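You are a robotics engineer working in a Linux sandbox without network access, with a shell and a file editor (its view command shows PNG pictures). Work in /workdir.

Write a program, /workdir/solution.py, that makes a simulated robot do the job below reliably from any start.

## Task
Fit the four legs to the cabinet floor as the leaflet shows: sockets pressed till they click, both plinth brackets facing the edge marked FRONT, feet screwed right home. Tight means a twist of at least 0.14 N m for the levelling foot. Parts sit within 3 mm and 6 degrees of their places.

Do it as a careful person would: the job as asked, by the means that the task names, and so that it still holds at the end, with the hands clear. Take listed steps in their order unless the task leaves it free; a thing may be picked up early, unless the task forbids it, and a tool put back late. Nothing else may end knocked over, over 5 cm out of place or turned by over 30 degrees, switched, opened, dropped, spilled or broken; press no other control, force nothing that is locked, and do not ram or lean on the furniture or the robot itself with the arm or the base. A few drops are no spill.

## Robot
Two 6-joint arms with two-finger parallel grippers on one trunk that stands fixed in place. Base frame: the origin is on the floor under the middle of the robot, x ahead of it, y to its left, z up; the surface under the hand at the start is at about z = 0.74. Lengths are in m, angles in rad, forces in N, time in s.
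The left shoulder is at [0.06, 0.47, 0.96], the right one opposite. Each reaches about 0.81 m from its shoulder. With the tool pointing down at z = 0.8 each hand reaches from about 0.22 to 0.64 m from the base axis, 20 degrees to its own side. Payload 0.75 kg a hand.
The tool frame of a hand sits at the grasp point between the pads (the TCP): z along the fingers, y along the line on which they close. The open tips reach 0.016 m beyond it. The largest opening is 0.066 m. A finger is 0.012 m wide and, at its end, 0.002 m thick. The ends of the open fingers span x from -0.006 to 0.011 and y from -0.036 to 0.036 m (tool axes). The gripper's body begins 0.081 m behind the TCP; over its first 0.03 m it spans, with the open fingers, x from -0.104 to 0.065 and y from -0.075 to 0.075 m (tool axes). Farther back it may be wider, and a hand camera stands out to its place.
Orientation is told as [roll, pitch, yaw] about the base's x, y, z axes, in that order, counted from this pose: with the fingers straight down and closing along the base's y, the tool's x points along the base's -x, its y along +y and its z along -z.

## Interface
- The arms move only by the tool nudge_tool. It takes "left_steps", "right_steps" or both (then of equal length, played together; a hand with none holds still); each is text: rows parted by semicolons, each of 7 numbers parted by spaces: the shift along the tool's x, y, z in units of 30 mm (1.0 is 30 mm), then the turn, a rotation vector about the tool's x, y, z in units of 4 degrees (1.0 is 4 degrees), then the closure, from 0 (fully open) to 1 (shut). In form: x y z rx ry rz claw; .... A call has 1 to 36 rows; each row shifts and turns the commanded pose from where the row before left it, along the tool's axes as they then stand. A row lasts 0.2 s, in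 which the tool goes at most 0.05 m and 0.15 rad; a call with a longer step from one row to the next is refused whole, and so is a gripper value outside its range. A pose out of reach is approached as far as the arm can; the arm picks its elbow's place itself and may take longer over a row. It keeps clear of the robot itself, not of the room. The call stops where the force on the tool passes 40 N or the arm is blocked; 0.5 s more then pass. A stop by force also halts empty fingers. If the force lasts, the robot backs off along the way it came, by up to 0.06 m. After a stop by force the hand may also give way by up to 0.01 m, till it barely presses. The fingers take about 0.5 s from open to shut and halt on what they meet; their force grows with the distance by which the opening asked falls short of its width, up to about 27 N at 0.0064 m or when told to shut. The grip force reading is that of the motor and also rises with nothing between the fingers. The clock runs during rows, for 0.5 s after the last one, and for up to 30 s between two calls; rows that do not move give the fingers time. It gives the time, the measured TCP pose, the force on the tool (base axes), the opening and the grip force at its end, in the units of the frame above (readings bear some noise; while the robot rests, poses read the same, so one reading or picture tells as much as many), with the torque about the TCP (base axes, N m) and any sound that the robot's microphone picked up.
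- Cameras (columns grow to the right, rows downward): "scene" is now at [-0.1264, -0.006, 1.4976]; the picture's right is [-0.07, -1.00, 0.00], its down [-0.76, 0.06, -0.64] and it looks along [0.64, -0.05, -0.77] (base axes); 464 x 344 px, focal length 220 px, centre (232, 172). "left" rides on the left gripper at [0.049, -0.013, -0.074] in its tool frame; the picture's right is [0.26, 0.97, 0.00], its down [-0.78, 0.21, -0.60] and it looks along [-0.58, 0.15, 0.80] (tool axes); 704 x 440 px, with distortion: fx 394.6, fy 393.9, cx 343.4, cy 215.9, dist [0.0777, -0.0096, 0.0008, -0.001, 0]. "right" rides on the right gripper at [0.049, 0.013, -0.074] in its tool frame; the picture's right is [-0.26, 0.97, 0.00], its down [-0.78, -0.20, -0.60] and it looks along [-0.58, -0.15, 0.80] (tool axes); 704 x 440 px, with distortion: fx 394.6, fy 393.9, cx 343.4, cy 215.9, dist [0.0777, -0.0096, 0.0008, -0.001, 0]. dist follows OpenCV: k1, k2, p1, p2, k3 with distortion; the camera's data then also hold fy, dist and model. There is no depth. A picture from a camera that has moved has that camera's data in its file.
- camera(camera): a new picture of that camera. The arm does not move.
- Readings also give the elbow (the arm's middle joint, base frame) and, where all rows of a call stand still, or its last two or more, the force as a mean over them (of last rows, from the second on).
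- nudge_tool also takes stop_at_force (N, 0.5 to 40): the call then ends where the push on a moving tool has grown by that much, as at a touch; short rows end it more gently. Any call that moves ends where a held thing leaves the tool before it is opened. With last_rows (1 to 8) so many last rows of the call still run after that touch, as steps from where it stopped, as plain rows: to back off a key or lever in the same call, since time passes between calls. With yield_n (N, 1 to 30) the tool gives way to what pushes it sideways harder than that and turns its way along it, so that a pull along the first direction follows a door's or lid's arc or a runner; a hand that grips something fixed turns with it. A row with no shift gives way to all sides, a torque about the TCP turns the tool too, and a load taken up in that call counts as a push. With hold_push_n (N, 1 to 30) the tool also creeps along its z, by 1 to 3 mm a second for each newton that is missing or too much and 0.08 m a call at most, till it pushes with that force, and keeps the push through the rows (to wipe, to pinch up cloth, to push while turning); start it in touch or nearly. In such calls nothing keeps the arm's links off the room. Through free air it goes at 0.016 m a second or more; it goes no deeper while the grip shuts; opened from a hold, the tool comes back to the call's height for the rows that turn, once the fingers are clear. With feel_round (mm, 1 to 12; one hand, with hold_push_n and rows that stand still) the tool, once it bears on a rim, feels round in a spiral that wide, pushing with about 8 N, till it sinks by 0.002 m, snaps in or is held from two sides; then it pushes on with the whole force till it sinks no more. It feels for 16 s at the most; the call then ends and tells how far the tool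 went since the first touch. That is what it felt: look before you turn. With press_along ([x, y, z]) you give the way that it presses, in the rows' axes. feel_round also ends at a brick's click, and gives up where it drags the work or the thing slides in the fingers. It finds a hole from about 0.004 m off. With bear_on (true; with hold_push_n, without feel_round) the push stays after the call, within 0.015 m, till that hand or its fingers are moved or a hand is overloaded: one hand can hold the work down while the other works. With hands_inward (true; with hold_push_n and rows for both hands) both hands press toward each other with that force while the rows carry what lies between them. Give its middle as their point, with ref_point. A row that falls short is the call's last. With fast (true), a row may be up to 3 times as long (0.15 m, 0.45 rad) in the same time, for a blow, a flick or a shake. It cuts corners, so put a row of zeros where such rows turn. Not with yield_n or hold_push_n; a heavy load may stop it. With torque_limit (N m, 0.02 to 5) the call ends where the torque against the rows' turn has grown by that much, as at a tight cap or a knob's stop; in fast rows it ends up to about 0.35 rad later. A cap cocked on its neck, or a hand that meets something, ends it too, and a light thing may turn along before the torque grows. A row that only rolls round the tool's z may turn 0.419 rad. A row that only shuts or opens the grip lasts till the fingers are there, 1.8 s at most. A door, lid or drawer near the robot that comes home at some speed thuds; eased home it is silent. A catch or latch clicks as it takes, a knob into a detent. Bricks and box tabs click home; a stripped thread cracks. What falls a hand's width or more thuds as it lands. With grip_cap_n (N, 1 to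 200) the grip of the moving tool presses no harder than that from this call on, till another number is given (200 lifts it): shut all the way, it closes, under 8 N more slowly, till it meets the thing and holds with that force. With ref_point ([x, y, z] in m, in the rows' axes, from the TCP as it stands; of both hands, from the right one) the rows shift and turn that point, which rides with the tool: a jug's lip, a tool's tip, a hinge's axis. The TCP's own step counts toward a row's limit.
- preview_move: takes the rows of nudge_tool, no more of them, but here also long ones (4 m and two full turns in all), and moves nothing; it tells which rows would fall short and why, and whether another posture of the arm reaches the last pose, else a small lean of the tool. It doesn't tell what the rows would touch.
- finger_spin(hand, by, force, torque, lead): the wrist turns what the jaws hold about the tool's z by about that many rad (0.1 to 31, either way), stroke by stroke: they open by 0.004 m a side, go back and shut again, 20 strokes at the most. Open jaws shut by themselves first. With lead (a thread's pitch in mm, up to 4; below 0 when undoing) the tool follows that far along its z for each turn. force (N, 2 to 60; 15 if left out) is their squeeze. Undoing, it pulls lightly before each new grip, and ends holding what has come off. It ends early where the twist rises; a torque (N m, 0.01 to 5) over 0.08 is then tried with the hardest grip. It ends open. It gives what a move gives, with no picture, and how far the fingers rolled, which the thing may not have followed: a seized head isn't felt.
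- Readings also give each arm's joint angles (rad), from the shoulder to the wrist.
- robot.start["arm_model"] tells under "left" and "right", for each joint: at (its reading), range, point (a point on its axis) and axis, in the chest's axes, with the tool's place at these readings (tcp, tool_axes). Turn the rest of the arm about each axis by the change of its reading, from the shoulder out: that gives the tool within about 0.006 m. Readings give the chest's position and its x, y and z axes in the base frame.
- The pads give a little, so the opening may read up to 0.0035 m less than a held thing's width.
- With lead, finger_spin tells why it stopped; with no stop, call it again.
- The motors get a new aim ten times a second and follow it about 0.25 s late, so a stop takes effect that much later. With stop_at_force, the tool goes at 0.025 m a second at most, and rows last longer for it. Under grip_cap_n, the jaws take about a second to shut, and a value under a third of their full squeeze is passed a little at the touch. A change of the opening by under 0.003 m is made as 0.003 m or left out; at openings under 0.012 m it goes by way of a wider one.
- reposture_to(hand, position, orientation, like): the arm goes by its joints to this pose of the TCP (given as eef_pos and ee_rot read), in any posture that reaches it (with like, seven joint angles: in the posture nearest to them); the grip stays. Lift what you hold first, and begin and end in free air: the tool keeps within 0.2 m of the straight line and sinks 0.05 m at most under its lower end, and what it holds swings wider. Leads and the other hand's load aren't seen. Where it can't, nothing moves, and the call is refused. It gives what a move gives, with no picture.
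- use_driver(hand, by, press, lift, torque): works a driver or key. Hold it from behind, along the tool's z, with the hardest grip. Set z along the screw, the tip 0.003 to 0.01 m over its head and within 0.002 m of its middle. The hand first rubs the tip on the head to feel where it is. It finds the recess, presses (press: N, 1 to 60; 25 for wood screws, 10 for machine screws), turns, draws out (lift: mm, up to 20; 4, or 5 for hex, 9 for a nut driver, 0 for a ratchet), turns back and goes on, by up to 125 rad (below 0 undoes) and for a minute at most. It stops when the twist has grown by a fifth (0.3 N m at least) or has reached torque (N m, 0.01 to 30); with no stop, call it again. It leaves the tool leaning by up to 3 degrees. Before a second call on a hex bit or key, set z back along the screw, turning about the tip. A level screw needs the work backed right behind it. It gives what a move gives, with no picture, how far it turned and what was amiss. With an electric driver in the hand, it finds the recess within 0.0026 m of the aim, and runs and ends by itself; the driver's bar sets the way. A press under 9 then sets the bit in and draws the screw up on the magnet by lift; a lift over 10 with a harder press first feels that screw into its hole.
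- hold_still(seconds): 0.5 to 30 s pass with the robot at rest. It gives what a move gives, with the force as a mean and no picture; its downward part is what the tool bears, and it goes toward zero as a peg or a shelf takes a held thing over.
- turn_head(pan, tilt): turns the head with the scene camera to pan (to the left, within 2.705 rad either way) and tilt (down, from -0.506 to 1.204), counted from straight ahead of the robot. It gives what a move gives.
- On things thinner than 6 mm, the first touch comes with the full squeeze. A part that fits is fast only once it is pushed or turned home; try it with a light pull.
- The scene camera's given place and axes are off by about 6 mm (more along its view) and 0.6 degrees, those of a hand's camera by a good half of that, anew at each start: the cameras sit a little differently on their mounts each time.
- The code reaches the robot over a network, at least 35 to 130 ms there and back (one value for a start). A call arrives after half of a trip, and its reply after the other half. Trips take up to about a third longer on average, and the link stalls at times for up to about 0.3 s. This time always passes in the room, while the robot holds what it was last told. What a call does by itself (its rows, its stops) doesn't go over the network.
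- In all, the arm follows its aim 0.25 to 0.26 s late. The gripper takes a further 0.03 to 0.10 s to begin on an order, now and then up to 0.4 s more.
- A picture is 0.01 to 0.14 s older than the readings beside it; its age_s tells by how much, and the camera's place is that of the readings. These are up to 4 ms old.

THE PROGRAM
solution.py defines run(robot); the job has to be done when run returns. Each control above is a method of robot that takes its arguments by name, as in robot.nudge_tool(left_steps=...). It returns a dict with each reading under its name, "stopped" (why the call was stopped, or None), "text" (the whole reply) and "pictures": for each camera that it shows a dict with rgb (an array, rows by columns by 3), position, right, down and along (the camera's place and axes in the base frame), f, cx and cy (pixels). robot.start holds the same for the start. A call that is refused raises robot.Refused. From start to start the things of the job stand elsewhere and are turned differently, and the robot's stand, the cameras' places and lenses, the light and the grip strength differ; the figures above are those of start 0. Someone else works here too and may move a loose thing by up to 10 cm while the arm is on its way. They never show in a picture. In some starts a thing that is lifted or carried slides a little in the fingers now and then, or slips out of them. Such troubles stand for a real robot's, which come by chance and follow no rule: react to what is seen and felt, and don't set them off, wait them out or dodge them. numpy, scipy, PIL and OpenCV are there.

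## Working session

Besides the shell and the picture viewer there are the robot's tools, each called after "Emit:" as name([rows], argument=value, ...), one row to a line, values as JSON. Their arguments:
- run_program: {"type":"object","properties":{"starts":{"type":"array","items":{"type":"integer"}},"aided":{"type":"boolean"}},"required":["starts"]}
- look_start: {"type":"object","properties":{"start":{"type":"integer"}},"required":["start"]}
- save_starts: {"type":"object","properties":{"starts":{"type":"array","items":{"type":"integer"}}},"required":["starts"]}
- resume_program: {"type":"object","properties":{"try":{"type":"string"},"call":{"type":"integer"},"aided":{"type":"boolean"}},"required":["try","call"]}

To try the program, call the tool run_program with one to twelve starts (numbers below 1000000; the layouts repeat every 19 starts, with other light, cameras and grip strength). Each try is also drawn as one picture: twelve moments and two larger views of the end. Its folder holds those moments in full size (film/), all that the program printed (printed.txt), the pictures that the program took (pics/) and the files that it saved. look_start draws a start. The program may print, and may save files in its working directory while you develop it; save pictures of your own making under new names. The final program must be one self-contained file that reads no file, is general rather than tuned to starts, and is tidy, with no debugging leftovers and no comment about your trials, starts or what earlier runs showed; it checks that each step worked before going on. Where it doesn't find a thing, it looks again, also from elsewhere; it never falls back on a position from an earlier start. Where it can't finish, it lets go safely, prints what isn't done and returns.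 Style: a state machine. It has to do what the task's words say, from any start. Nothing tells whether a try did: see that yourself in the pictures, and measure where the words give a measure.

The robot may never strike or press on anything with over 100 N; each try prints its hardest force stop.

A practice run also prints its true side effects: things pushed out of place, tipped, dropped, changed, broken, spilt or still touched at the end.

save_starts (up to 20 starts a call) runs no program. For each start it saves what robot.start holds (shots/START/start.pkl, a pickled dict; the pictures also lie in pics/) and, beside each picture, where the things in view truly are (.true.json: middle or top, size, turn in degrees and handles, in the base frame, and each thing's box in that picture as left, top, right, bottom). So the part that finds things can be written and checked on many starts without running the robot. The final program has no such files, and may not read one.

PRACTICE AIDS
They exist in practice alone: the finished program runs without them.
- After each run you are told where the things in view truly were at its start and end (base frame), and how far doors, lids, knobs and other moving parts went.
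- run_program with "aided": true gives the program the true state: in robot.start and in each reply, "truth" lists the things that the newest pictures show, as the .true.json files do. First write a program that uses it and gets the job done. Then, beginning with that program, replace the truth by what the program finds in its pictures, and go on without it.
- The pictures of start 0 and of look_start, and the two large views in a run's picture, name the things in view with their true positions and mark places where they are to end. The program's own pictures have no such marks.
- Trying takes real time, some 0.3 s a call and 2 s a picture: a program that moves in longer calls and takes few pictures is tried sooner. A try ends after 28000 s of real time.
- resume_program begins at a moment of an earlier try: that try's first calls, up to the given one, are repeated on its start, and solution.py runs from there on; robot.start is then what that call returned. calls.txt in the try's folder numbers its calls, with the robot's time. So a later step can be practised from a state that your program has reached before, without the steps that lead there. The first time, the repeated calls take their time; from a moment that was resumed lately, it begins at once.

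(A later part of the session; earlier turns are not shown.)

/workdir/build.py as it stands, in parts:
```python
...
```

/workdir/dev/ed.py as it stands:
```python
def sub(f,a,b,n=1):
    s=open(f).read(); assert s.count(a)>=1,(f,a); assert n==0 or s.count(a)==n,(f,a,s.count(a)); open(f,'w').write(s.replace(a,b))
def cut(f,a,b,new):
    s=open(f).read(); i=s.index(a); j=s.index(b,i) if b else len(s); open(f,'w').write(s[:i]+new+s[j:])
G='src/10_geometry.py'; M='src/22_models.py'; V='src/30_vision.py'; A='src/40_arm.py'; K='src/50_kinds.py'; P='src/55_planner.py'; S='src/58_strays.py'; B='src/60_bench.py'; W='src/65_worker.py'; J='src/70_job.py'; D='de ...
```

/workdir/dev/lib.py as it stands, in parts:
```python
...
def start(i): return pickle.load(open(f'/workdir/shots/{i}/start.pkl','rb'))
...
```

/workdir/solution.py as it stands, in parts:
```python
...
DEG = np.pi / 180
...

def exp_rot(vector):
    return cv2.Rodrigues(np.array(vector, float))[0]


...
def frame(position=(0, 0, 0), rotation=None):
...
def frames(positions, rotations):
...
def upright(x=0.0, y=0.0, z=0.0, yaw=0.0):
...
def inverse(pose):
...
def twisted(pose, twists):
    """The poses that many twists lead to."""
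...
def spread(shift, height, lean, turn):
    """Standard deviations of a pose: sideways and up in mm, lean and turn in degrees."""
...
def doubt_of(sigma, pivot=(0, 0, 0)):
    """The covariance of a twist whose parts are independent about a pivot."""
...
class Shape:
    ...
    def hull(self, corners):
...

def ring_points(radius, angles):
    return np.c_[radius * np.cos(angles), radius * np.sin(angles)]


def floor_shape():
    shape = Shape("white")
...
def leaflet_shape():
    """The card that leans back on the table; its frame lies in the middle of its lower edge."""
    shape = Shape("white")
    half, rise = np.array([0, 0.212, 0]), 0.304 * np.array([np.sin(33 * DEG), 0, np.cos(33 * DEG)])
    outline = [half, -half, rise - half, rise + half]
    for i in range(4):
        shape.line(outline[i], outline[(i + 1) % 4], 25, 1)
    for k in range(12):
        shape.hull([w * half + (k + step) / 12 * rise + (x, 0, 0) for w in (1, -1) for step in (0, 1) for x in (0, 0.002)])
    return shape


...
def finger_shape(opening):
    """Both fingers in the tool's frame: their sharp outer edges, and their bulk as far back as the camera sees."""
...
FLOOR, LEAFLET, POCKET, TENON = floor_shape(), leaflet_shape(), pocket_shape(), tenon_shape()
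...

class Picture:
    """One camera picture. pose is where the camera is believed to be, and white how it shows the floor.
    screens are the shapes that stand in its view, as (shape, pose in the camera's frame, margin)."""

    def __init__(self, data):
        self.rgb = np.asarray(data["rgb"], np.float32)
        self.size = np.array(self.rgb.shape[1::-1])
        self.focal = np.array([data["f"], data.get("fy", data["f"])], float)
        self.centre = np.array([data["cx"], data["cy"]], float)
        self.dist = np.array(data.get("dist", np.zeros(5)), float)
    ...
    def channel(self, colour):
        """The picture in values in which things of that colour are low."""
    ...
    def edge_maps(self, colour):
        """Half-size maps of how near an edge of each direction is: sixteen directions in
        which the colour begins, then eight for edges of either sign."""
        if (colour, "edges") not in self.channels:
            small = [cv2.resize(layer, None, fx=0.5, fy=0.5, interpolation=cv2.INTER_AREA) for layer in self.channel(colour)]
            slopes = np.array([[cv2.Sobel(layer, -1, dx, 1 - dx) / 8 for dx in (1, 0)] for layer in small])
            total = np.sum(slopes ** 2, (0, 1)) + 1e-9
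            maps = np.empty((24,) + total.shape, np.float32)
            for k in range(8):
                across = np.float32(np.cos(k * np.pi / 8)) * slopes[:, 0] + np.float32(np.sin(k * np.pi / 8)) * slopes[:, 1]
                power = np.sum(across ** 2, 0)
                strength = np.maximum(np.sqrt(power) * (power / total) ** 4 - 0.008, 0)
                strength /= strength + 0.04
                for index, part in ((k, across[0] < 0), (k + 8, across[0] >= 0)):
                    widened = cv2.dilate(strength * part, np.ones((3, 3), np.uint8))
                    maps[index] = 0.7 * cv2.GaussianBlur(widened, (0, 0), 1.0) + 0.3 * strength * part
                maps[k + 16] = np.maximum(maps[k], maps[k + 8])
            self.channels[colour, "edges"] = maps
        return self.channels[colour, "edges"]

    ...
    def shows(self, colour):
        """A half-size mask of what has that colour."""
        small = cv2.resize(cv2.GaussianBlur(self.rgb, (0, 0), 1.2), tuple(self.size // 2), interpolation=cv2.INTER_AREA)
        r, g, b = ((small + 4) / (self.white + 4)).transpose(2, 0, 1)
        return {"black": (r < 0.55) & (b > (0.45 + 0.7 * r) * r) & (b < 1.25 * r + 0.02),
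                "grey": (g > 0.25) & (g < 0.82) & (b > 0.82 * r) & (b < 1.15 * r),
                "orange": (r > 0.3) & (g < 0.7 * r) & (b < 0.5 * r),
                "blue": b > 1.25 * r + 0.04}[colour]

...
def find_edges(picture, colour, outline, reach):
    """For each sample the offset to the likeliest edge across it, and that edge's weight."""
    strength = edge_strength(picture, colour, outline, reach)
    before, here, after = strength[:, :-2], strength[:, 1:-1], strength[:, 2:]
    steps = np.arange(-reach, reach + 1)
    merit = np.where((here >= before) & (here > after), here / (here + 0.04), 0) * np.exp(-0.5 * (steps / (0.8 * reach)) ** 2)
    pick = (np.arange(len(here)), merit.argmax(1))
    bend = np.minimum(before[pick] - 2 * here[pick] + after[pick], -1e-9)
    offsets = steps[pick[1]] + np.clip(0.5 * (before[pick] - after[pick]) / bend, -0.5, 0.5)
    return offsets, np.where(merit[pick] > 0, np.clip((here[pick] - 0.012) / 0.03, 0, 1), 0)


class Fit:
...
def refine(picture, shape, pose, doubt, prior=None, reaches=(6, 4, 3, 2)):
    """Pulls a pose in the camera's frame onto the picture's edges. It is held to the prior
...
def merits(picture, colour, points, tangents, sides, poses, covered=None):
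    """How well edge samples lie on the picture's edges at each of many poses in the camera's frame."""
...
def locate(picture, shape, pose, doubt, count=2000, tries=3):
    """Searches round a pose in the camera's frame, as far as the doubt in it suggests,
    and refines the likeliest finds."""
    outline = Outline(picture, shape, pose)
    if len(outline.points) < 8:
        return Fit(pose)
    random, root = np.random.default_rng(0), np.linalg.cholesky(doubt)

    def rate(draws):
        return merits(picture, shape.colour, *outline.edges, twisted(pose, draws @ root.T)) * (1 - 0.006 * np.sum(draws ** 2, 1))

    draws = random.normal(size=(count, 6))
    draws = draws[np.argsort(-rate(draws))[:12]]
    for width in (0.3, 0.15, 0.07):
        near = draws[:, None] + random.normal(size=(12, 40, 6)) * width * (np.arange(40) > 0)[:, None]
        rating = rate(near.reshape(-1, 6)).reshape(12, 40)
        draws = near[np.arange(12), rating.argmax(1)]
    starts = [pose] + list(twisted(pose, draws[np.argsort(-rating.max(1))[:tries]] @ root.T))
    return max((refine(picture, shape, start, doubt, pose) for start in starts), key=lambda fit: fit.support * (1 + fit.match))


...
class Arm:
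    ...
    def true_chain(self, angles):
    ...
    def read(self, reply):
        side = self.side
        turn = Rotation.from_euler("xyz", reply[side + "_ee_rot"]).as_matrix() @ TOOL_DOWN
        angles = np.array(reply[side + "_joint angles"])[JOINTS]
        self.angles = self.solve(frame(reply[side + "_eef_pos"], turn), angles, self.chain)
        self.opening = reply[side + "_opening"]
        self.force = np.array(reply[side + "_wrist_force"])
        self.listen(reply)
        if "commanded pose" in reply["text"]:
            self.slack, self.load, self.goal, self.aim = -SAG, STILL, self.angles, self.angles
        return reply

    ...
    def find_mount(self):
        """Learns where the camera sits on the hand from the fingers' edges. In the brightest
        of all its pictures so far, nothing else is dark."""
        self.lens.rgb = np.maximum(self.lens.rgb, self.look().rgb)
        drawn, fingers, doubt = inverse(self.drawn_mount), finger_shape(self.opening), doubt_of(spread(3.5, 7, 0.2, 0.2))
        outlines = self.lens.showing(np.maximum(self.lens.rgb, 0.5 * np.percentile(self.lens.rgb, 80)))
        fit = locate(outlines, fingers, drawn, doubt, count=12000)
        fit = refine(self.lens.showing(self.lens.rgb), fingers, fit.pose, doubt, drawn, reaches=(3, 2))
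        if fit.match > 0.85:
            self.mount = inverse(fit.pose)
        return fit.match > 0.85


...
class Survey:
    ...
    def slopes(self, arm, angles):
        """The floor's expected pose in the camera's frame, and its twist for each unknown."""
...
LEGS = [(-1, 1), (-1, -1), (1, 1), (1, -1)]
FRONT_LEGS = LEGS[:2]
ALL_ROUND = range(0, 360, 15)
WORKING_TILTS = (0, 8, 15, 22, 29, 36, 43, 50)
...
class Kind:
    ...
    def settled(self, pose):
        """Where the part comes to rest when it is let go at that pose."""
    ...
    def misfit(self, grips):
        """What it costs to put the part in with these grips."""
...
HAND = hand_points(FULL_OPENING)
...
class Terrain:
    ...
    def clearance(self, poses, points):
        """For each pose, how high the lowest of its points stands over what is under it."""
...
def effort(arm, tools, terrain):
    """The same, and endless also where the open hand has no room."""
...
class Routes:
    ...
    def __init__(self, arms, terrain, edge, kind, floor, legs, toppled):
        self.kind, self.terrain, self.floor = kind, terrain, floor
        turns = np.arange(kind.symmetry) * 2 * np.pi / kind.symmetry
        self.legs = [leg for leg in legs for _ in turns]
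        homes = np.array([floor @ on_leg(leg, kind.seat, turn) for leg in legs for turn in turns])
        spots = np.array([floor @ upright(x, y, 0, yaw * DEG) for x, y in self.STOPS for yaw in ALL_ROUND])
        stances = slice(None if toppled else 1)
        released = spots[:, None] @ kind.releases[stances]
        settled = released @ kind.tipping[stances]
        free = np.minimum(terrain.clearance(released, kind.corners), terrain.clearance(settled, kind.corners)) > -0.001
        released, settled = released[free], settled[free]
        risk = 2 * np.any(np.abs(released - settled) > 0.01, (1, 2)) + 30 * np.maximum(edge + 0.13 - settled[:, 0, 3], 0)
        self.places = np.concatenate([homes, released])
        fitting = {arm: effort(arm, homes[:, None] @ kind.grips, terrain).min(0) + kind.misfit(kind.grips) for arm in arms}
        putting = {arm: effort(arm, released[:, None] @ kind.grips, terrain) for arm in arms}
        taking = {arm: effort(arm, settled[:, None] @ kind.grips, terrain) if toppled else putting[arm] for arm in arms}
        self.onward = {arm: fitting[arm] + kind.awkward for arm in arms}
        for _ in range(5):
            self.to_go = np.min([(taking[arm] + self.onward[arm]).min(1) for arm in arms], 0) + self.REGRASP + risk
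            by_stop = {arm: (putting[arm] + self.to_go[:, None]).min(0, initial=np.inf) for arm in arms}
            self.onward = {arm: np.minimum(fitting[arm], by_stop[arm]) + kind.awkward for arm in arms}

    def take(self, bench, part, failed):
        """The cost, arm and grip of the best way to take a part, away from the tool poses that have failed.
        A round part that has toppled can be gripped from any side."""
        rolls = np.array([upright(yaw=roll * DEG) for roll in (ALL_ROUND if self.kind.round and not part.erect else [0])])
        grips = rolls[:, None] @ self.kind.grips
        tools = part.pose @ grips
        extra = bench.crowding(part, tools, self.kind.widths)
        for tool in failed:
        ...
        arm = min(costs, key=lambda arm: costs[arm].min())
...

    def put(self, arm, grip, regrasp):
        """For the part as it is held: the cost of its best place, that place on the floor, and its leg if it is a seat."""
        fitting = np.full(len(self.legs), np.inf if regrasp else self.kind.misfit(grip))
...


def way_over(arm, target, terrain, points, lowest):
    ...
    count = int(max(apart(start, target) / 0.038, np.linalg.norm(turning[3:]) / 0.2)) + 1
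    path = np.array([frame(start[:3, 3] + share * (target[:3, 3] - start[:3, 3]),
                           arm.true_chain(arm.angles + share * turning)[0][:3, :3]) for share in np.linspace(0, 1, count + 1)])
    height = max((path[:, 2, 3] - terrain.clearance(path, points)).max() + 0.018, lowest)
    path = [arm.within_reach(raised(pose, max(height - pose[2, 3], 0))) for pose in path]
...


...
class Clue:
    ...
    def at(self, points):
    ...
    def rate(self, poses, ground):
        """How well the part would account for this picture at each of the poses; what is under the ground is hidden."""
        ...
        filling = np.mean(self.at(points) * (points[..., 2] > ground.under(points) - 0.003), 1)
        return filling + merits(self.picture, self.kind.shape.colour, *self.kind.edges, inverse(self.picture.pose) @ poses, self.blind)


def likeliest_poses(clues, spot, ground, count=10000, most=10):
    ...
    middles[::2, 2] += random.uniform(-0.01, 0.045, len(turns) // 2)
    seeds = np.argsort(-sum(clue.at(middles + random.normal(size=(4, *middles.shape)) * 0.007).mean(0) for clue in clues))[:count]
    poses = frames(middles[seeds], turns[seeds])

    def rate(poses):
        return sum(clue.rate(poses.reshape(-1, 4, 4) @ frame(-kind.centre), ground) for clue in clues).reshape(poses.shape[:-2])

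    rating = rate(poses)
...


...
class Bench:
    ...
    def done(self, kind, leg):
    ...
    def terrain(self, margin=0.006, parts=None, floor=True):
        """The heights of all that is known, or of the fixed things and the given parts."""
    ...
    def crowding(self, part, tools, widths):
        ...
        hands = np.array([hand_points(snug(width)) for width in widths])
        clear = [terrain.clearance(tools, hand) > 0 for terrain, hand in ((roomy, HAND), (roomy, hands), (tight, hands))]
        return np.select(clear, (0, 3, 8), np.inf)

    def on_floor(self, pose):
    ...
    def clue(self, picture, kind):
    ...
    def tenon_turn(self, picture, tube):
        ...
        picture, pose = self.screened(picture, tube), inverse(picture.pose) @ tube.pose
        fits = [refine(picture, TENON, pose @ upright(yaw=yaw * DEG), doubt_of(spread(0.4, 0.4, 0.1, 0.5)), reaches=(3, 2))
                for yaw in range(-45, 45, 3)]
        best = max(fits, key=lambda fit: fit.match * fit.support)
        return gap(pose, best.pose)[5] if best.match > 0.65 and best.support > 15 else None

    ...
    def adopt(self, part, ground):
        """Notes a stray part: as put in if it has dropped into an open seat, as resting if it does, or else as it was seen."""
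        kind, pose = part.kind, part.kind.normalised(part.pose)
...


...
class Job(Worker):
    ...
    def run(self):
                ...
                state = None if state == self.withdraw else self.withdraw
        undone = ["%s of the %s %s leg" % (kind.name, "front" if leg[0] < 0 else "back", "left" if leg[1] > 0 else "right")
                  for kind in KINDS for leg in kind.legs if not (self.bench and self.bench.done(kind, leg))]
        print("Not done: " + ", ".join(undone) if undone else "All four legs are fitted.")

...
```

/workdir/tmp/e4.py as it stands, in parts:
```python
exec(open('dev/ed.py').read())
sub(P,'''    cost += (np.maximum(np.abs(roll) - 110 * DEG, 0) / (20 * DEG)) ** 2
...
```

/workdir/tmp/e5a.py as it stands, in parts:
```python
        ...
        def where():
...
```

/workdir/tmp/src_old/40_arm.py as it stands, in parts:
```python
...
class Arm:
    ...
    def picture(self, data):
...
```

```bash
cd /workdir && cat > tmp/e5.py <<'EOF'
exec(open('dev/ed.py').read())
sub(A,'''        self.force = np.array(reply[side + "_wrist_force"])
''','''        self.force = np.array(reply[side + "_wrist_force"])  #dbg
''')
sub(M,'''        shape.hull([w * half + (k + step) / 12 * rise + (x, 0, 0) for w in (1, -1) for step in (0, 1) for x in (0, 0.002)])
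''','''        shape.hull([w * half + step / 12 * rise + (x, 0, 0) for w in (1, -1) for step in (k, k + 1) for x in (0, 0.002)])
'''.replace("+ (x, 0, 0) for w","+ (x, 0, 0)\n                    for w"))
sub(V,'''            small = [cv2.resize(layer, None, fx=0.5, fy=0.5, interpolation=cv2.INTER_AREA) for layer in self.channel(colour)]
''','''            small = [halved(layer) for layer in self.channel(colour)]
''')
sub(V,'''        small = cv2.resize(cv2.GaussianBlur(self.rgb, (0, 0), 1.2), tuple(self.size // 2), interpolation=cv2.INTER_AREA)
''','''        small = halved(cv2.GaussianBlur(self.rgb, (0, 0), 1.2))
''')
sub(V,'''class Picture:
''','''def halved(image):
    return cv2.resize(image, None, fx=0.5, fy=0.5, interpolation=cv2.INTER_AREA)


class Picture:
''')
sub(V,'''            for k in range(8):
                across = np.float32(np.cos(k * np.pi / 8)) * slopes[:, 0] + np.float32(np.sin(k * np.pi / 8)) * slopes[:, 1]
''','''            for k, (x, y) in enumerate(np.float32(ring_points(1, np.arange(8) * np.pi / 8))):
                across = x * slopes[:, 0] + y * slopes[:, 1]
''')
sub(V,'''    merit = np.where((here >= before) & (here > after), here / (here + 0.04), 0) * np.exp(-0.5 * (steps / (0.8 * reach)) ** 2)
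''','''    nearness = np.exp(-0.5 * (steps / (0.8 * reach)) ** 2)
    merit = np.where((here >= before) & (here > after), here / (here + 0.04), 0) * nearness
''')
sub(V,'''        return merits(picture, shape.colour, *outline.edges, twisted(pose, draws @ root.T)) * (1 - 0.006 * np.sum(draws ** 2, 1))
''','''        likelihood = 1 - 0.006 * np.sum(draws ** 2, 1)
        return merits(picture, shape.colour, *outline.edges, twisted(pose, draws @ root.T)) * likelihood
''')
sub(V,'''    return max((refine(picture, shape, start, doubt, pose) for start in starts), key=lambda fit: fit.support * (1 + fit.match))
''','''    fits = [refine(picture, shape, start, doubt, pose) for start in starts]
    return max(fits, key=lambda fit: fit.support * (1 + fit.match))
''')
sub(A,'''        drawn, fingers, doubt = inverse(self.drawn_mount), finger_shape(self.opening), doubt_of(spread(3.5, 7, 0.2, 0.2))
''','''        fingers, drawn = finger_shape(self.opening), inverse(self.drawn_mount)
        doubt = doubt_of(spread(3.5, 7, 0.2, 0.2))
''')
sub(P,'''        risk = 2 * np.any(np.abs(released - settled) > 0.01, (1, 2)) + 30 * np.maximum(edge + 0.13 - settled[:, 0, 3], 0)
''','''        tips = np.any(np.abs(released - settled) > 0.01, (1, 2))
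        risk = 2 * tips + 30 * np.maximum(edge + 0.13 - settled[:, 0, 3], 0)
''')
sub(P,'''        fitting = {arm: effort(arm, homes[:, None] @ kind.grips, terrain).min(0) + kind.misfit(kind.grips) for arm in arms}
''','''        misfit = kind.misfit(kind.grips)
        fitting = {arm: effort(arm, homes[:, None] @ kind.grips, terrain).min(0) + misfit for arm in arms}
''')
sub(P,'''        rolls = np.array([upright(yaw=roll * DEG) for roll in (ALL_ROUND if self.kind.round and not part.erect else [0])])
        grips = rolls[:, None] @ self.kind.grips
''','''        rolls = ALL_ROUND if self.kind.round and not part.erect else [0]
        grips = np.array([upright(yaw=roll * DEG) @ self.kind.grips for roll in rolls])
''')
sub(P,'''"""For the part as it is held: the cost of its best place, that place on the floor, and its leg if it is a seat."""''','''"""For the part as it is held: the cost of its best place, that place on the floor, and a seat's leg."""''')
cut(P,'''    path = np.array([frame(start[:3, 3] + share''','''    height = max((path''','''    shares = np.linspace(0, 1, count + 1)
    turns = [arm.true_chain(arm.angles + share * turning)[0][:3, :3] for share in shares]
    path = frames(start[:3, 3] + np.outer(shares, target[:3, 3] - start[:3, 3]), turns)
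''')
sub(S,'''        return filling + merits(self.picture, self.kind.shape.colour, *self.kind.edges, inverse(self.picture.pose) @ poses, self.blind)
''','''        in_view = inverse(self.picture.pose) @ poses
        return filling + merits(self.picture, self.kind.shape.colour, *self.kind.edges, in_view, self.blind)
''')
sub(S,'''    seeds = np.argsort(-sum(clue.at(middles + random.normal(size=(4, *middles.shape)) * 0.007).mean(0) for clue in clues))[:count]
''','''    promise = sum(clue.at(middles + random.normal(size=(4, *middles.shape)) * 0.007).mean(0) for clue in clues)
    seeds = np.argsort(-promise)[:count]
''')
sub(S,'''        return sum(clue.rate(poses.reshape(-1, 4, 4) @ frame(-kind.centre), ground) for clue in clues).reshape(poses.shape[:-2])
''','''        flat = poses.reshape(-1, 4, 4) @ frame(-kind.centre)
        return sum(clue.rate(flat, ground) for clue in clues).reshape(poses.shape[:-2])
''')
sub(B,'''        clear = [terrain.clearance(tools, hand) > 0 for terrain, hand in ((roomy, HAND), (roomy, hands), (tight, hands))]
        return np.select(clear, (0, 3, 8), np.inf)
''','''        room = roomy.clearance(tools, HAND), roomy.clearance(tools, hands), tight.clearance(tools, hands)
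        return np.select(np.greater(room, 0), (0, 3, 8), np.inf)
''')
sub(B,'''        fits = [refine(picture, TENON, pose @ upright(yaw=yaw * DEG), doubt_of(spread(0.4, 0.4, 0.1, 0.5)), reaches=(3, 2))
                for yaw in range(-45, 45, 3)]
''','''        doubt = doubt_of(spread(0.4, 0.4, 0.1, 0.5))
        fits = [refine(picture, TENON, pose @ upright(yaw=yaw * DEG), doubt, reaches=(3, 2)) for yaw in range(-45, 45, 3)]
'''.replace("reaches=(3, 2)) for yaw","reaches=(3, 2))\n                for yaw"))
sub(B,'''"""Notes a stray part: as put in if it has dropped into an open seat, as resting if it does, or else as it was seen."""''','''"""Notes a stray part: as put in if it has dropped into an open seat, else as resting or as it was seen."""''')
sub(J,'''        undone = ["%s of the %s %s leg" % (kind.name, "front" if leg[0] < 0 else "back", "left" if leg[1] > 0 else "right")
                  for kind in KINDS for leg in kind.legs if not (self.bench and self.bench.done(kind, leg))]
''','''        undone = ["%s of the %s leg" % (kind.name, name) for kind in KINDS for leg, name in zip(kind.legs, LEG_NAMES)
                  if not (self.bench and self.bench.done(kind, leg))]
''')
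sub(K,'''FRONT_LEGS = LEGS[:2]
''','''LEG_NAMES = ["front left", "front right", "back left", "back right"]
FRONT_LEGS = LEGS[:2]
''')
# ring_points belongs with the geometry
sub(M,'''def ring_points(radius, angles):
    return np.c_[radius * np.cos(angles), radius * np.sin(angles)]


''','')
sub(G,'''def exp_rot(vector):''','''def ring_points(radius, angles):
    return np.c_[radius * np.cos(angles), radius * np.sin(angles)]


def exp_rot(vector):''')
EOF
python3 tmp/e5.py && python3 build.py final && awk 'length>120' solution.py; python3 dev/unused.py; python3 - <<'EOF'
import numpy as np
a=np.array([1.,-1]); print(np.select(np.greater((a,-a,a),0),(0,3,8),np.inf), np.__version__)
EOF
```

```text
final 2221 lines
[0. 3.] 2.3.5
```

```bash
cd /workdir && python3 build.py dev && rm -rf tmp/src_042 && cp -r src tmp/src_042 && df -h /workdir | tail -1
```

```text
dev 2360 lines
/dev/vda        252G  5.7G   76G   7% /
```

Emit:
run_program(starts=[100,101,102,103,104,105,106,107,108,109,110,111])

```text
start 100: the program ran to its end; ended at 1454 s after 814 calls; force stops 0; side effects: none; picture: runs/042_start100/film.png
truly, at the start (base frame, m): cabinet floor middle [0.545, -0.039, 0.749], turned -87.0 degrees; leg tube middle [0.405, -0.304, 0.788], turned -92.0 degrees; leg tube middle [0.48, -0.307, 0.788], turned -92.0 degrees; leg tube middle [0.555, -0.31, 0.788], turned -92.0 degrees; leg tube middle [0.63, -0.313, 0.788], turned -92.0 degrees; plinth bracket middle [0.612, 0.207, 0.748], turned -49.0 degrees; plinth bracket middle [0.666, 0.305, 0.748], turned -119.0 degrees; leg socket middle [0.36, 0.201, 0.76], turned -86.0 degrees; levelling foot middle [0.401, -0.388, 0.767], turned -92.0 degrees; leg socket middle [0.348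, 0.324, 0.76], turned -99.0 degrees; levelling foot middle [0.476, -0.391, 0.767], turned -92.0 degrees; leg socket middle [0.523, 0.213, 0.76], turned -89.0 degrees; levelling foot middle [0.551, -0.394, 0.767], turned -92.0 degrees; leg socket middle [0.484, 0.336, 0.76], turned -85.0 degrees; levelling foot middle [0.626, -0.397, 0.767], turned -92.0 degrees; leg rack middle [0.516, -0.35, 0.754], turned -92.0 degrees
truly, at the end (base frame, m): cabinet floor middle [0.536, -0.038, 0.749], turned -86.0 degrees; leg tube middle [0.63, -0.167, 0.806], turned -86.0 degrees; leg tube middle [0.444, 0.092, 0.806], turned -86.0 degrees; leg tube middle [0.613, 0.102, 0.806], turned -86.0 degrees; plinth bracket middle [0.435, 0.091, 0.806], turned -86.0 degrees; plinth bracket middle [0.452, -0.177, 0.806], turned -87.0 degrees; leg socket middle [0.46, -0.178, 0.767], turned -86.0 degrees; levelling foot middle [0.63, -0.167, 0.842], turned -56.0 degrees; leg socket middle [0.613, 0.103, 0.767], turned -86.0 degrees; levelling foot middle [0.613, 0.102, 0.842], turned -26.0 degrees; leg socket middle [0.443, 0.092, 0.767], turned -86.0 degrees; levelling foot middle [0.46, -0.177, 0.842], turned -56.0 degrees; leg socket middle [0.63, -0.167, 0.767], turned 94.0 degrees; levelling foot middle [0.444, 0.092, 0.842], turned -56.0 degrees; leg rack middle [0.515, -0.35, 0.754], turned -92.0 degrees
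All four legs are fitted.

start 101: the program ran to its end; ended at 1402 s after 798 calls; force stops 0; side effects: none; picture: runs/042_start101/film.png
truly, at the start (base frame, m): cabinet floor middle [0.581, -0.011, 0.749], turned -95.0 degrees; leg tube middle [0.491, -0.279, 0.788], turned -111.0 degrees; leg tube middle [0.561, -0.307, 0.788], turned -111.0 degrees; leg tube middle [0.631, -0.334, 0.788], turned -111.0 degrees; leg tube middle [0.701, -0.362, 0.788], turned -111.0 degrees; plinth bracket middle [0.668, 0.238, 0.748], turned -88.0 degrees; plinth bracket middle [0.679, 0.397, 0.748], turned -140.0 degrees; leg socket middle [0.435, 0.259, 0.76], turned -77.0 degrees; levelling foot middle [0.461, -0.358, 0.767], turned -111.0 degrees; leg socket middle [0.41, 0.354, 0.76], turned -118.0 degrees; levelling foot middle [0.53, -0.385, 0.767], turned -111.0 degrees; leg socket middle [0.546, 0.269, 0.76], turned -104.0 degrees; levelling foot middle [0.6, -0.413, 0.767], turned -111.0 degrees; leg socket middle [0.564, 0.388, 0.76], turned -103.0 degrees; levelling foot middle [0.67, -0.44, 0.767], turned -111.0 degrees
truly, at the end (base frame, m): cabinet floor middle [0.559, -0.002, 0.749], turned -95.0 degrees; leg tube middle [0.461, -0.13, 0.806], turned -95.0 degrees; leg tube middle [0.631, -0.145, 0.807], turned -96.0 degrees; leg tube middle [0.486, 0.139, 0.806], turned -95.0 degrees; leg tube middle [0.655, 0.125, 0.806], turned -96.0 degrees; plinth bracket middle [0.453, -0.129, 0.806], turned -94.0 degrees; plinth bracket middle [0.478, 0.14, 0.806], turned -96.0 degrees; leg socket middle [0.462, -0.129, 0.768], turned -95.0 degrees; levelling foot middle [0.631, -0.145, 0.842], turned -96.0 degrees; leg socket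 middle [0.655, 0.124, 0.767], turned -95.0 degrees; levelling foot middle [0.655, 0.125, 0.842], turned -29.0 degrees; leg socket middle [0.486, 0.14, 0.767], turned -95.0 degrees; levelling foot middle [0.461, -0.13, 0.842], turned -65.0 degrees; leg socket middle [0.631, -0.144, 0.768], turned -95.0 degrees; levelling foot middle [0.486, 0.139, 0.842], turned -35.0 degrees; leg rack middle [0.58, -0.36, 0.754], turned -111.0 degrees
All four legs are fitted.

start 102: the program ran to its end; ended at 1564 s after 850 calls; force stops 0; side effects: none; picture: runs/042_start102/film.png
truly, at the start (base frame, m): cabinet floor middle [0.537, -0.022, 0.749], turned -98.0 degrees; leg tube middle [0.419, -0.285, 0.788], turned -99.0 degrees; leg tube middle [0.493, -0.297, 0.788], turned -99.0 degrees; leg tube middle [0.567, -0.309, 0.788], turned -99.0 degrees; leg tube middle [0.641, -0.322, 0.788], turned -99.0 degrees; plinth bracket middle [0.743, 0.262, 0.748], turned -75.0 degrees; plinth bracket middle [0.669, 0.291, 0.748], turned -111.0 degrees; leg socket middle [0.443, 0.24, 0.76], turned -67.0 degrees; levelling foot middle [0.405, -0.368, 0.767], turned -99.0 degrees; leg socket middle [0.433, 0.365, 0.76], turned -82.0 degrees; levelling foot middle [0.479, -0.38, 0.767], turned -99.0 degrees; leg socket middle [0.556, 0.236, 0.76], turned -107.0 degrees; levelling foot middle [0.553, -0.392, 0.767], turned -99.0 degrees; leg socket middle [0.532, 0.339, 0.76], turned -90.0 degrees; levelling foot middle [0.627, -0.404, 0.767], turned -99.0 degrees; leg rack middle [0.523, -0.345, 0.754], turned -99.0 degrees
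truly, at the end (base frame, m): cabinet floor middle [0.528, -0.022, 0.749], turned -98.0 degrees; leg tube middle [0.425, -0.144, 0.806], turned -98.0 degrees; leg tube middle [0.593, -0.168, 0.807], turned -99.0 degrees; leg tube middle [0.462, 0.123, 0.806], turned -98.0 degrees; leg tube middle [0.631, 0.1, 0.806], turned -8.0 degrees; plinth bracket middle [0.417, -0.142, 0.806], turned -98.0 degrees; plinth bracket middle [0.454, 0.124, 0.806], turned -98.0 degrees; leg socket middle [0.425, -0.144, 0.768], turned -98.0 degrees; levelling foot middle [0.593, -0.168, 0.842], turned -92.0 degrees; leg socket middle [0.593, -0.167, 0.768], turned -98.0 degrees; levelling foot middle [0.631, 0.1, 0.842], turned -38.0 degrees; leg socket middle [0.462, 0.124, 0.767], turned -98.0 degrees; levelling foot middle [0.425, -0.144, 0.842], turned -68.0 degrees; leg socket middle [0.63, 0.1, 0.767], turned -98.0 degrees; levelling foot middle [0.462, 0.123, 0.842], turned -38.0 degrees; leg rack middle [0.522, -0.345, 0.754], turned -99.0 degrees
Setback: a bracket cannot be put anywhere as it is held
All four legs are fitted.

start 103: the program ran to its end; ended at 1445 s after 802 calls; force stops 0; side effects: none; picture: runs/042_start103/film.png
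truly, at the start (base frame, m): cabinet floor middle [0.486, -0.068, 0.749], turned -80.0 degrees; leg tube middle [0.436, -0.343, 0.788], turned -97.0 degrees; leg tube middle [0.511, -0.352, 0.788], turned -97.0 degrees; leg tube middle [0.585, -0.362, 0.788], turned -97.0 degrees; leg tube middle [0.659, -0.372, 0.788], turned -97.0 degrees; plinth bracket middle [0.606, 0.205, 0.748], turned -87.0 degrees; plinth bracket middle [0.722, 0.278, 0.748], turned -121.0 degrees; leg socket middle [0.385, 0.206, 0.76], turned -60.0 degrees; levelling foot middle [0.425, -0.426, 0.767], turned -97.0 degrees; leg socket middle [0.39, 0.32, 0.76], turned -130.0 degrees; levelling foot middle [0.5, -0.436, 0.767], turned -97.0 degrees; leg socket middle [0.518, 0.192, 0.76], turned -106.0 degrees; levelling foot middle [0.574, -0.445, 0.767], turned -97.0 degrees; leg socket middle [0.498, 0.304, 0.76], turned -86.0 degrees; levelling foot middle [0.649, -0.455, 0.767], turned -97.0 degrees; leg rack middle [0.542, -0.399, 0.754], turned -97.0 degrees
truly, at the end (base frame, m): cabinet floor middle [0.475, -0.064, 0.749], turned -80.0 degrees; leg tube middle [0.416, -0.212, 0.806], turned -80.0 degrees; leg tube middle [0.583, -0.182, 0.806], turned -79.0 degrees; leg tube middle [0.367, 0.053, 0.807], turned -79.0 degrees; leg tube middle [0.535, 0.083, 0.807], turned -80.0 degrees; plinth bracket middle [0.358, 0.052, 0.806], turned -79.0 degrees; plinth bracket middle [0.408, -0.213, 0.806], turned -80.0 degrees; leg socket middle [0.416, -0.212, 0.767], turned -80.0 degrees; levelling foot middle [0.583, -0.182, 0.842], turned -80.0 degrees; leg socket middle [0.583, -0.182, 0.767], turned 100.0 degrees; levelling foot middle [0.535, 0.083, 0.842], turned -50.0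 degrees; leg socket middle [0.367, 0.053, 0.768], turned -80.0 degrees; levelling foot middle [0.416, -0.212, 0.842], turned -50.0 degrees; leg socket middle [0.535, 0.084, 0.768], turned -80.0 degrees; levelling foot middle [0.367, 0.054, 0.842], turned -49.0 degrees; leg rack middle [0.54, -0.399, 0.754], turned -98.0 degrees
Setback: a socket is not where it was
Setback: a tube is not right home
All four legs are fitted.

start 104: the program ran to its end; ended at 1603 s after 871 calls; force stops 0; side effects: none; picture: runs/042_start104/film.png
truly, at the start (base frame, m): cabinet floor middle [0.572, 0.023, 0.749], turned -92.0 degrees; leg tube middle [0.419, -0.235, 0.788], turned -86.0 degrees; leg tube middle [0.494, -0.23, 0.788], turned -86.0 degrees; leg tube middle [0.569, -0.226, 0.788], turned -86.0 degrees; leg tube middle [0.644, -0.221, 0.788], turned -86.0 degrees; plinth bracket middle [0.707, 0.278, 0.748], turned -63.0 degrees; plinth bracket middle [0.731, 0.378, 0.748], turned -120.0 degrees; leg socket middle [0.441, 0.278, 0.76], turned -83.0 degrees; levelling foot middle [0.424, -0.319, 0.767], turned -86.0 degrees; leg socket middle [0.429, 0.375, 0.76], turned -79.0 degrees; levelling foot middle [0.499, -0.314, 0.767], turned -86.0 degrees; leg socket middle [0.548, 0.259, 0.76], turned -80.0 degrees; levelling foot middle [0.574, -0.31, 0.767], turned -86.0 degrees; leg socket middle [0.551, 0.385, 0.76], turned -57.0 degrees; levelling foot middle [0.649, -0.305, 0.767], turned -86.0 degrees; leg rack middle [0.534, -0.27, 0.754], turned -86.0 degrees
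truly, at the end (base frame, m): cabinet floor middle [0.562, 0.023, 0.749], turned -92.0 degrees; leg tube middle [0.473, -0.108, 0.806], turned -92.0 degrees; leg tube middle [0.642, -0.114, 0.806], turned -92.0 degrees; leg tube middle [0.482, 0.161, 0.807], turned -2.0 degrees; leg tube middle [0.651, 0.156, 0.806], turned -2.0 degrees; plinth bracket middle [0.465, -0.108, 0.806], turned -93.0 degrees; plinth bracket middle [0.474, 0.162, 0.806], turned -92.0 degrees; leg socket middle [0.473, -0.109, 0.767], turned -92.0 degrees; levelling foot middle [0.642, -0.114, 0.842], turned -61.0 degrees; leg socket middle [0.652, 0.155, 0.767], turned -92.0 degrees; levelling foot middle [0.651, 0.156, 0.842], turned -33.0 degrees; leg socket middle [0.482, 0.161, 0.768], turned -92.0 degrees; levelling foot middle [0.473, -0.108, 0.842], turned -62.0 degrees; leg socket middle [0.642, -0.114, 0.767], turned -92.0 degrees; levelling foot middle [0.482, 0.161, 0.842], turned -62.0 degrees; leg rack middle [0.532, -0.27, 0.754], turned -87.0 degrees
Setback: a bracket did not enter its seat
All four legs are fitted.

start 105: the program ran to its end; ended at 1468 s after 820 calls; force stops 0; side effects: none; picture: runs/042_start105/film.png
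truly, at the start (base frame, m): cabinet floor middle [0.56, -0.017, 0.749], turned -81.0 degrees; leg tube middle [0.461, -0.318, 0.788], turned -94.0 degrees; leg tube middle [0.536, -0.323, 0.788], turned -94.0 degrees; leg tube middle [0.61, -0.328, 0.788], turned -94.0 degrees; leg tube middle [0.685, -0.333, 0.788], turned -94.0 degrees; plinth bracket middle [0.69, 0.247, 0.748], turned -66.0 degrees; plinth bracket middle [0.753, 0.352, 0.748], turned -102.0 degrees; leg socket middle [0.44, 0.259, 0.76], turned -99.0 degrees; levelling foot middle [0.455, -0.402, 0.767], turned -94.0 degrees; leg socket middle [0.45, 0.349, 0.76], turned -98.0 degrees; levelling foot middle [0.53, -0.407, 0.767], turned -94.0 degrees; leg socket middle [0.556, 0.236, 0.76], turned -93.0 degrees; levelling foot middle [0.605, -0.412, 0.767], turned -94.0 degrees; leg socket middle [0.556, 0.392, 0.76], turned -90.0 degrees; levelling foot middle [0.68, -0.417, 0.767], turned -94.0 degrees; leg rack middle [0.57, -0.368, 0.754], turned -94.0 degrees
truly, at the end (base frame, m): cabinet floor middle [0.553, -0.016, 0.749], turned -81.0 degrees; leg tube middle [0.659, -0.135, 0.806], turned -79.0 degrees; leg tube middle [0.447, 0.103, 0.806], turned -80.0 degrees; leg tube middle [0.615, 0.131, 0.806], turned 8.0 degrees; plinth bracket middle [0.484, -0.164, 0.806], turned -81.0 degrees; plinth bracket middle [0.439, 0.102, 0.806], turned -83.0 degrees; leg socket middle [0.491, -0.163, 0.767], turned -81.0 degrees; levelling foot middle [0.659, -0.135, 0.842], turned -49.0 degrees; leg socket middle [0.615, 0.131, 0.767], turned -81.0 degrees; levelling foot middle [0.615, 0.131, 0.842], turned -22.0 degrees; leg socket middle [0.447, 0.103, 0.768], turned -81.0 degrees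; levelling foot middle [0.492, -0.163, 0.842], turned -52.0 degrees; leg socket middle [0.659, -0.135, 0.767], turned -81.0 degrees; levelling foot middle [0.447, 0.103, 0.842], turned -51.0 degrees; leg rack middle [0.569, -0.367, 0.754], turned -94.0 degrees
Setback: a socket needs another grip
All four legs are fitted.

start 106: the program ran to its end; ended at 1588 s after 899 calls; force stops 0; side effects: none; picture: runs/042_start106/film.png
truly, at the start (base frame, m): cabinet floor middle [0.553, 0.003, 0.749], turned -100.0 degrees; leg tube middle [0.407, -0.298, 0.788], turned -92.0 degrees; leg tube middle [0.482, -0.301, 0.788], turned -92.0 degrees; leg tube middle [0.557, -0.304, 0.788], turned -92.0 degrees; leg tube middle [0.632, -0.307, 0.788], turned -92.0 degrees; plinth bracket middle [0.684, 0.272, 0.748], turned -69.0 degrees; plinth bracket middle [0.702, 0.353, 0.748], turned -125.0 degrees; leg socket middle [0.414, 0.275, 0.76], turned -91.0 degrees; levelling foot middle [0.404, -0.382, 0.767], turned -92.0 degrees; leg socket middle [0.417, 0.371, 0.76], turned -84.0 degrees; levelling foot middle [0.479, -0.385, 0.767], turned -92.0 degrees; leg socket middle [0.562, 0.257, 0.76], turned -81.0 degrees; levelling foot middle [0.554, -0.388, 0.767], turned -92.0 degrees; leg socket middle [0.566, 0.378, 0.76], turned -51.0 degrees; levelling foot middle [0.629, -0.391, 0.767], turned -92.0 degrees; leg rack middle [0.518, -0.345, 0.754], turned -92.0 degrees
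truly, at the end (base frame, m): cabinet floor middle [0.543, 0.004, 0.749], turned -100.0 degrees; leg tube middle [0.437, -0.115, 0.807], turned -99.0 degrees; leg tube middle [0.604, -0.143, 0.807], turned -99.0 degrees; leg tube middle [0.482, 0.151, 0.806], turned -10.0 degrees; leg tube middle [0.65, 0.123, 0.806], turned -10.0 degrees; plinth bracket middle [0.474, 0.152, 0.806], turned -99.0 degrees; plinth bracket middle [0.429, -0.114, 0.806], turned -102.0 degrees; leg socket middle [0.437, -0.115, 0.768], turned -100.0 degrees; levelling foot middle [0.604, -0.143, 0.842], turned -69.0 degrees; leg socket middle [0.649, 0.122, 0.767], turned -100.0 degrees; levelling foot middle [0.65, 0.123, 0.842], turned -40.0 degrees; leg socket middle [0.482, 0.151, 0.767], turned -100.0 degrees; levelling foot middle [0.437, -0.115, 0.842], turned -69.0 degrees; leg socket middle [0.604, -0.144, 0.768], turned -100.0 degrees; levelling foot middle [0.482, 0.151, 0.842], turned -9.0 degrees; leg rack middle [0.517, -0.345, 0.754], turned -92.0 degrees
Setback: a socket is not where it was
All four legs are fitted.

start 107: the program ran to its end; ended at 1462 s after 819 calls; force stops 0; side effects: none; picture: runs/042_start107/film.png
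truly, at the start (base frame, m): cabinet floor middle [0.416, -0.03, 0.749], turned -89.0 degrees; leg tube middle [0.391, -0.291, 0.788], turned -93.0 degrees; leg tube middle [0.465, -0.295, 0.788], turned -93.0 degrees; leg tube middle [0.54, -0.3, 0.788], turned -93.0 degrees; leg tube middle [0.615, -0.304, 0.788], turned -93.0 degrees; plinth bracket middle [0.697, 0.174, 0.748], turned -97.0 degrees; plinth bracket middle [0.707, 0.303, 0.748], turned -140.0 degrees; leg socket middle [0.356, 0.271, 0.76], turned -73.0 degrees; levelling foot middle [0.385, -0.375, 0.767], turned -93.0 degrees; leg socket middle [0.317, 0.369, 0.76], turned -121.0 degrees; levelling foot middle [0.46, -0.379, 0.767], turned -93.0 degrees; leg socket middle [0.479, 0.245, 0.76], turned -87.0 degrees; levelling foot middle [0.535, -0.384, 0.767], turned -93.0 degrees; leg socket middle [0.426, 0.362, 0.76], turned -90.0 degrees; levelling foot middle [0.61, -0.388, 0.767], turned -93.0 degrees; leg rack middle [0.5, -0.339, 0.754], turned -93.0 degrees
truly, at the end (base frame, m): cabinet floor middle [0.411, -0.031, 0.749], turned -87.0 degrees; leg tube middle [0.332, -0.17, 0.806], turned -87.0 degrees; leg tube middle [0.502, -0.161, 0.806], turned -87.0 degrees; leg tube middle [0.319, 0.1, 0.806], turned -87.0 degrees; leg tube middle [0.489, 0.109, 0.806], turned 2.0 degrees; plinth bracket middle [0.311, 0.099, 0.806], turned -87.0 degrees; plinth bracket middle [0.324, -0.17, 0.806], turned -88.0 degrees; leg socket middle [0.333, -0.17, 0.767], turned -87.0 degrees; levelling foot middle [0.502, -0.161, 0.842], turned -87.0 degrees; leg socket middle [0.502, -0.161, 0.767], turned 93.0 degrees; levelling foot middle [0.489, 0.109, 0.842], turned -27.0 degrees; leg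 socket middle [0.319, 0.1, 0.768], turned -87.0 degrees; levelling foot middle [0.332, -0.17, 0.842], turned -57.0 degrees; leg socket middle [0.489, 0.109, 0.767], turned -87.0 degrees; levelling foot middle [0.319, 0.1, 0.842], turned -27.0 degrees; leg rack middle [0.5, -0.34, 0.754], turned -94.0 degrees
Setback: a tube is not right home
Setback: a bracket slipped out
All four legs are fitted.

start 108: the program ran to its end; ended at 1490 s after 815 calls; force stops 0; side effects: none; picture: runs/042_start108/film.png
truly, at the start (base frame, m): cabinet floor middle [0.521, -0.013, 0.749], turned -84.0 degrees; leg tube middle [0.436, -0.287, 0.788], turned -88.0 degrees; leg tube middle [0.511, -0.285, 0.788], turned -88.0 degrees; leg tube middle [0.586, -0.283, 0.788], turned -88.0 degrees; leg tube middle [0.661, -0.281, 0.788], turned -88.0 degrees; plinth bracket middle [0.646, 0.238, 0.748], turned -72.0 degrees; plinth bracket middle [0.669, 0.318, 0.748], turned -118.0 degrees; leg socket middle [0.405, 0.249, 0.76], turned -84.0 degrees; levelling foot middle [0.438, -0.371, 0.767], turned -88.0 degrees; leg socket middle [0.425, 0.366, 0.76], turned -81.0 degrees; levelling foot middle [0.513, -0.369, 0.767], turned -88.0 degrees; leg socket middle [0.55, 0.245, 0.76], turned -82.0 degrees; levelling foot middle [0.588, -0.367, 0.767], turned -88.0 degrees; leg socket middle [0.556, 0.364, 0.76], turned -75.0 degrees; levelling foot middle [0.663, -0.365, 0.767], turned -88.0 degrees; leg rack middle [0.549, -0.326, 0.754], turned -88.0 degrees
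truly, at the end (base frame, m): cabinet floor middle [0.51, -0.012, 0.749], turned -84.0 degrees; leg tube middle [0.608, -0.138, 0.806], turned -84.0 degrees; leg tube middle [0.582, 0.13, 0.806], turned 5.0 degrees; leg tube middle [0.413, 0.114, 0.806], turned -85.0 degrees; plinth bracket middle [0.405, 0.114, 0.806], turned -86.0 degrees; plinth bracket middle [0.431, -0.156, 0.806], turned -85.0 degrees; leg socket middle [0.439, -0.154, 0.767], turned -84.0 degrees; levelling foot middle [0.608, -0.138, 0.842], turned -54.0 degrees; leg socket middle [0.582, 0.131, 0.767], turned -84.0 degrees; levelling foot middle [0.582, 0.13, 0.842], turned -26.0 degrees; leg socket middle [0.413, 0.114, 0.768], turned -84.0 degrees; levelling foot middle [0.439, -0.155, 0.842], turned -55.0 degrees; leg socket middle [0.608, -0.138, 0.767], turned -84.0 degrees; levelling foot middle [0.413, 0.114, 0.842], turned -55.0 degrees; leg rack middle [0.548, -0.326, 0.754], turned -88.0 degrees
All four legs are fitted.

start 109: the program ran to its end; ended at 1556 s after 870 calls; force stops 0; side effects: none; picture: runs/042_start109/film.png
truly, at the start (base frame, m): cabinet floor middle [0.549, -0.006, 0.749], turned -88.0 degrees; leg tube middle [0.448, -0.319, 0.788], turned -94.0 degrees; leg tube middle [0.522, -0.325, 0.788], turned -94.0 degrees; leg tube middle [0.597, -0.33, 0.788], turned -94.0 degrees; leg tube middle [0.672, -0.336, 0.788], turned -94.0 degrees; plinth bracket middle [0.644, 0.27, 0.748], turned -84.0 degrees; plinth bracket middle [0.693, 0.398, 0.748], turned -151.0 degrees; leg socket middle [0.411, 0.26, 0.76], turned -60.0 degrees; levelling foot middle [0.442, -0.403, 0.767], turned -94.0 degrees; leg socket middle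 [0.416, 0.358, 0.76], turned -81.0 degrees; levelling foot middle [0.516, -0.409, 0.767], turned -94.0 degrees; leg socket middle [0.521, 0.259, 0.76], turned -110.0 degrees; levelling foot middle [0.591, -0.414, 0.767], turned -94.0 degrees; leg socket middle [0.523, 0.353, 0.76], turned -78.0 degrees; levelling foot middle [0.666, -0.419, 0.767], turned -94.0 degrees; leg rack middle [0.557, -0.369, 0.754], turned -94.0 degrees
truly, at the end (base frame, m): cabinet floor middle [0.537, -0.004, 0.749], turned -89.0 degrees; leg tube middle [0.455, -0.141, 0.806], turned -89.0 degrees; leg tube middle [0.624, -0.138, 0.807], turned -89.0 degrees; leg tube middle [0.619, 0.132, 0.807], turned 0.0 degrees; leg tube middle [0.449, 0.129, 0.807], turned -89.0 degrees; plinth bracket middle [0.441, 0.129, 0.806], turned -91.0 degrees; plinth bracket middle [0.447, -0.141, 0.806], turned -89.0 degrees; leg socket middle [0.455, -0.141, 0.767], turned -89.0 degrees; levelling foot middle [0.624, -0.138, 0.842], turned -58.0 degrees; leg socket middle [0.62, 0.132, 0.768], turned -89.0 degrees; levelling foot middle [0.619, 0.132, 0.842], turned -29.0 degrees; leg socket middle [0.45, 0.129, 0.768], turned -89.0 degrees; levelling foot middle [0.455, -0.141, 0.842], turned -89.0 degrees; leg socket middle [0.625, -0.138, 0.768], turned -89.0 degrees; levelling foot middle [0.449, 0.129, 0.842], turned -59.0 degrees; leg rack middle [0.556, -0.369, 0.754], turned -94.0 degrees
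Setback: a bracket did not enter its seat
Setback: a bracket did not enter its seat
All four legs are fitted.

start 110: the program ran to its end; ended at 1525 s after 851 calls; force stops 0; side effects: none; picture: runs/042_start110/film.png
truly, at the start (base frame, m): cabinet floor middle [0.523, -0.035, 0.749], turned -91.0 degrees; leg tube middle [0.488, -0.329, 0.788], turned -79.0 degrees; leg tube middle [0.562, -0.314, 0.788], turned -79.0 degrees; leg tube middle [0.635, -0.299, 0.788], turned -79.0 degrees; leg tube middle [0.709, -0.284, 0.788], turned -79.0 degrees; plinth bracket middle [0.665, 0.225, 0.748], turned -32.0 degrees; plinth bracket middle [0.634, 0.355, 0.748], turned -140.0 degrees; leg socket middle [0.421, 0.223, 0.76], turned -105.0 degrees; levelling foot middle [0.505, -0.411, 0.767], turned -79.0 degrees; leg socket middle [0.406, 0.347, 0.76], turned -99.0 degrees; levelling foot middle [0.578, -0.396, 0.767], turned -79.0 degrees; leg socket middle [0.543, 0.227, 0.76], turned -87.0 degrees; levelling foot middle [0.652, -0.381, 0.767], turned -79.0 degrees; leg socket middle [0.534, 0.407, 0.76], turned -47.0 degrees; levelling foot middle [0.725, -0.367, 0.767], turned -79.0 degrees
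truly, at the end (base frame, m): cabinet floor middle [0.513, -0.034, 0.749], turned -92.0 degrees; leg tube middle [0.594, -0.172, 0.806], turned -92.0 degrees; leg tube middle [0.433, 0.104, 0.806], turned -2.0 degrees; leg tube middle [0.603, 0.098, 0.806], turned -1.0 degrees; plinth bracket middle [0.416, -0.166, 0.806], turned -93.0 degrees; plinth bracket middle [0.425, 0.104, 0.806], turned -92.0 degrees; leg socket middle [0.424, -0.166, 0.767], turned -92.0 degrees; levelling foot middle [0.594, -0.172, 0.842], turned -62.0 degrees; leg socket middle [0.603, 0.098, 0.767], turned -92.0 degrees; levelling foot middle [0.603, 0.098, 0.842], turned -1.0 degrees; leg socket middle [0.433, 0.104, 0.768], turned -92.0 degrees; levelling foot middle [0.424, -0.166, 0.842], turned -61.0 degrees; leg socket middle [0.594, -0.171, 0.767], turned -92.0 degrees; levelling foot middle [0.433, 0.104, 0.842], turned -32.0 degrees; leg rack middle [0.606, -0.347, 0.754], turned -78.0 degrees
Setback: a socket is not where it was
All four legs are fitted.

start 111: the program ran to its end; ended at 1526 s after 835 calls; force stops 0; side effects: none; picture: runs/042_start111/film.png
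truly, at the start (base frame, m): cabinet floor middle [0.563, -0.007, 0.749], turned -78.0 degrees; leg tube middle [0.467, -0.335, 0.788], turned -84.0 degrees; leg tube middle [0.542, -0.327, 0.788], turned -84.0 degrees; leg tube middle [0.616, -0.32, 0.788], turned -84.0 degrees; leg tube middle [0.691, -0.312, 0.788], turned -84.0 degrees; plinth bracket middle [0.66, 0.25, 0.748], turned -82.0 degrees; plinth bracket middle [0.693, 0.345, 0.748], turned -135.0 degrees; leg socket middle [0.433, 0.256, 0.76], turned -79.0 degrees; levelling foot middle [0.476, -0.418, 0.767], turned -84.0 degrees; leg socket middle [0.437, 0.381, 0.76], turned -80.0 degrees; levelling foot middle [0.55, -0.411, 0.767], turned -84.0 degrees; leg socket middle [0.561, 0.257, 0.76], turned -79.0 degrees; levelling foot middle [0.625, -0.403, 0.767], turned -84.0 degrees; leg socket middle [0.542, 0.386, 0.76], turned -77.0 degrees; levelling foot middle [0.7, -0.396, 0.767], turned -84.0 degrees
truly, at the end (base frame, m): cabinet floor middle [0.555, -0.007, 0.749], turned -79.0 degrees; leg tube middle [0.498, -0.156, 0.807], turned -79.0 degrees; leg tube middle [0.664, -0.123, 0.806], turned -79.0 degrees; leg tube middle [0.445, 0.109, 0.806], turned 11.0 degrees; leg tube middle [0.612, 0.142, 0.806], turned 11.0 degrees; plinth bracket middle [0.438, 0.108, 0.806], turned -79.0 degrees; plinth bracket middle [0.49, -0.157, 0.806], turned -79.0 degrees; leg socket middle [0.498, -0.156, 0.768], turned -79.0 degrees; levelling foot middle [0.664, -0.123, 0.842], turned -41.0 degrees; leg socket middle [0.612, 0.142, 0.767], turned -79.0 degrees; levelling foot middle [0.612, 0.142, 0.842], turned -19.0 degrees; leg socket middle [0.446, 0.109, 0.767], turned -79.0 degrees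; levelling foot middle [0.498, -0.156, 0.842], turned -49.0 degrees; leg socket middle [0.665, -0.123, 0.767], turned -79.0 degrees; levelling foot middle [0.445, 0.109, 0.842], turned -19.0 degrees; leg rack middle [0.582, -0.366, 0.754], turned -85.0 degrees
Setback: a socket slipped out
All four legs are fitted.
```

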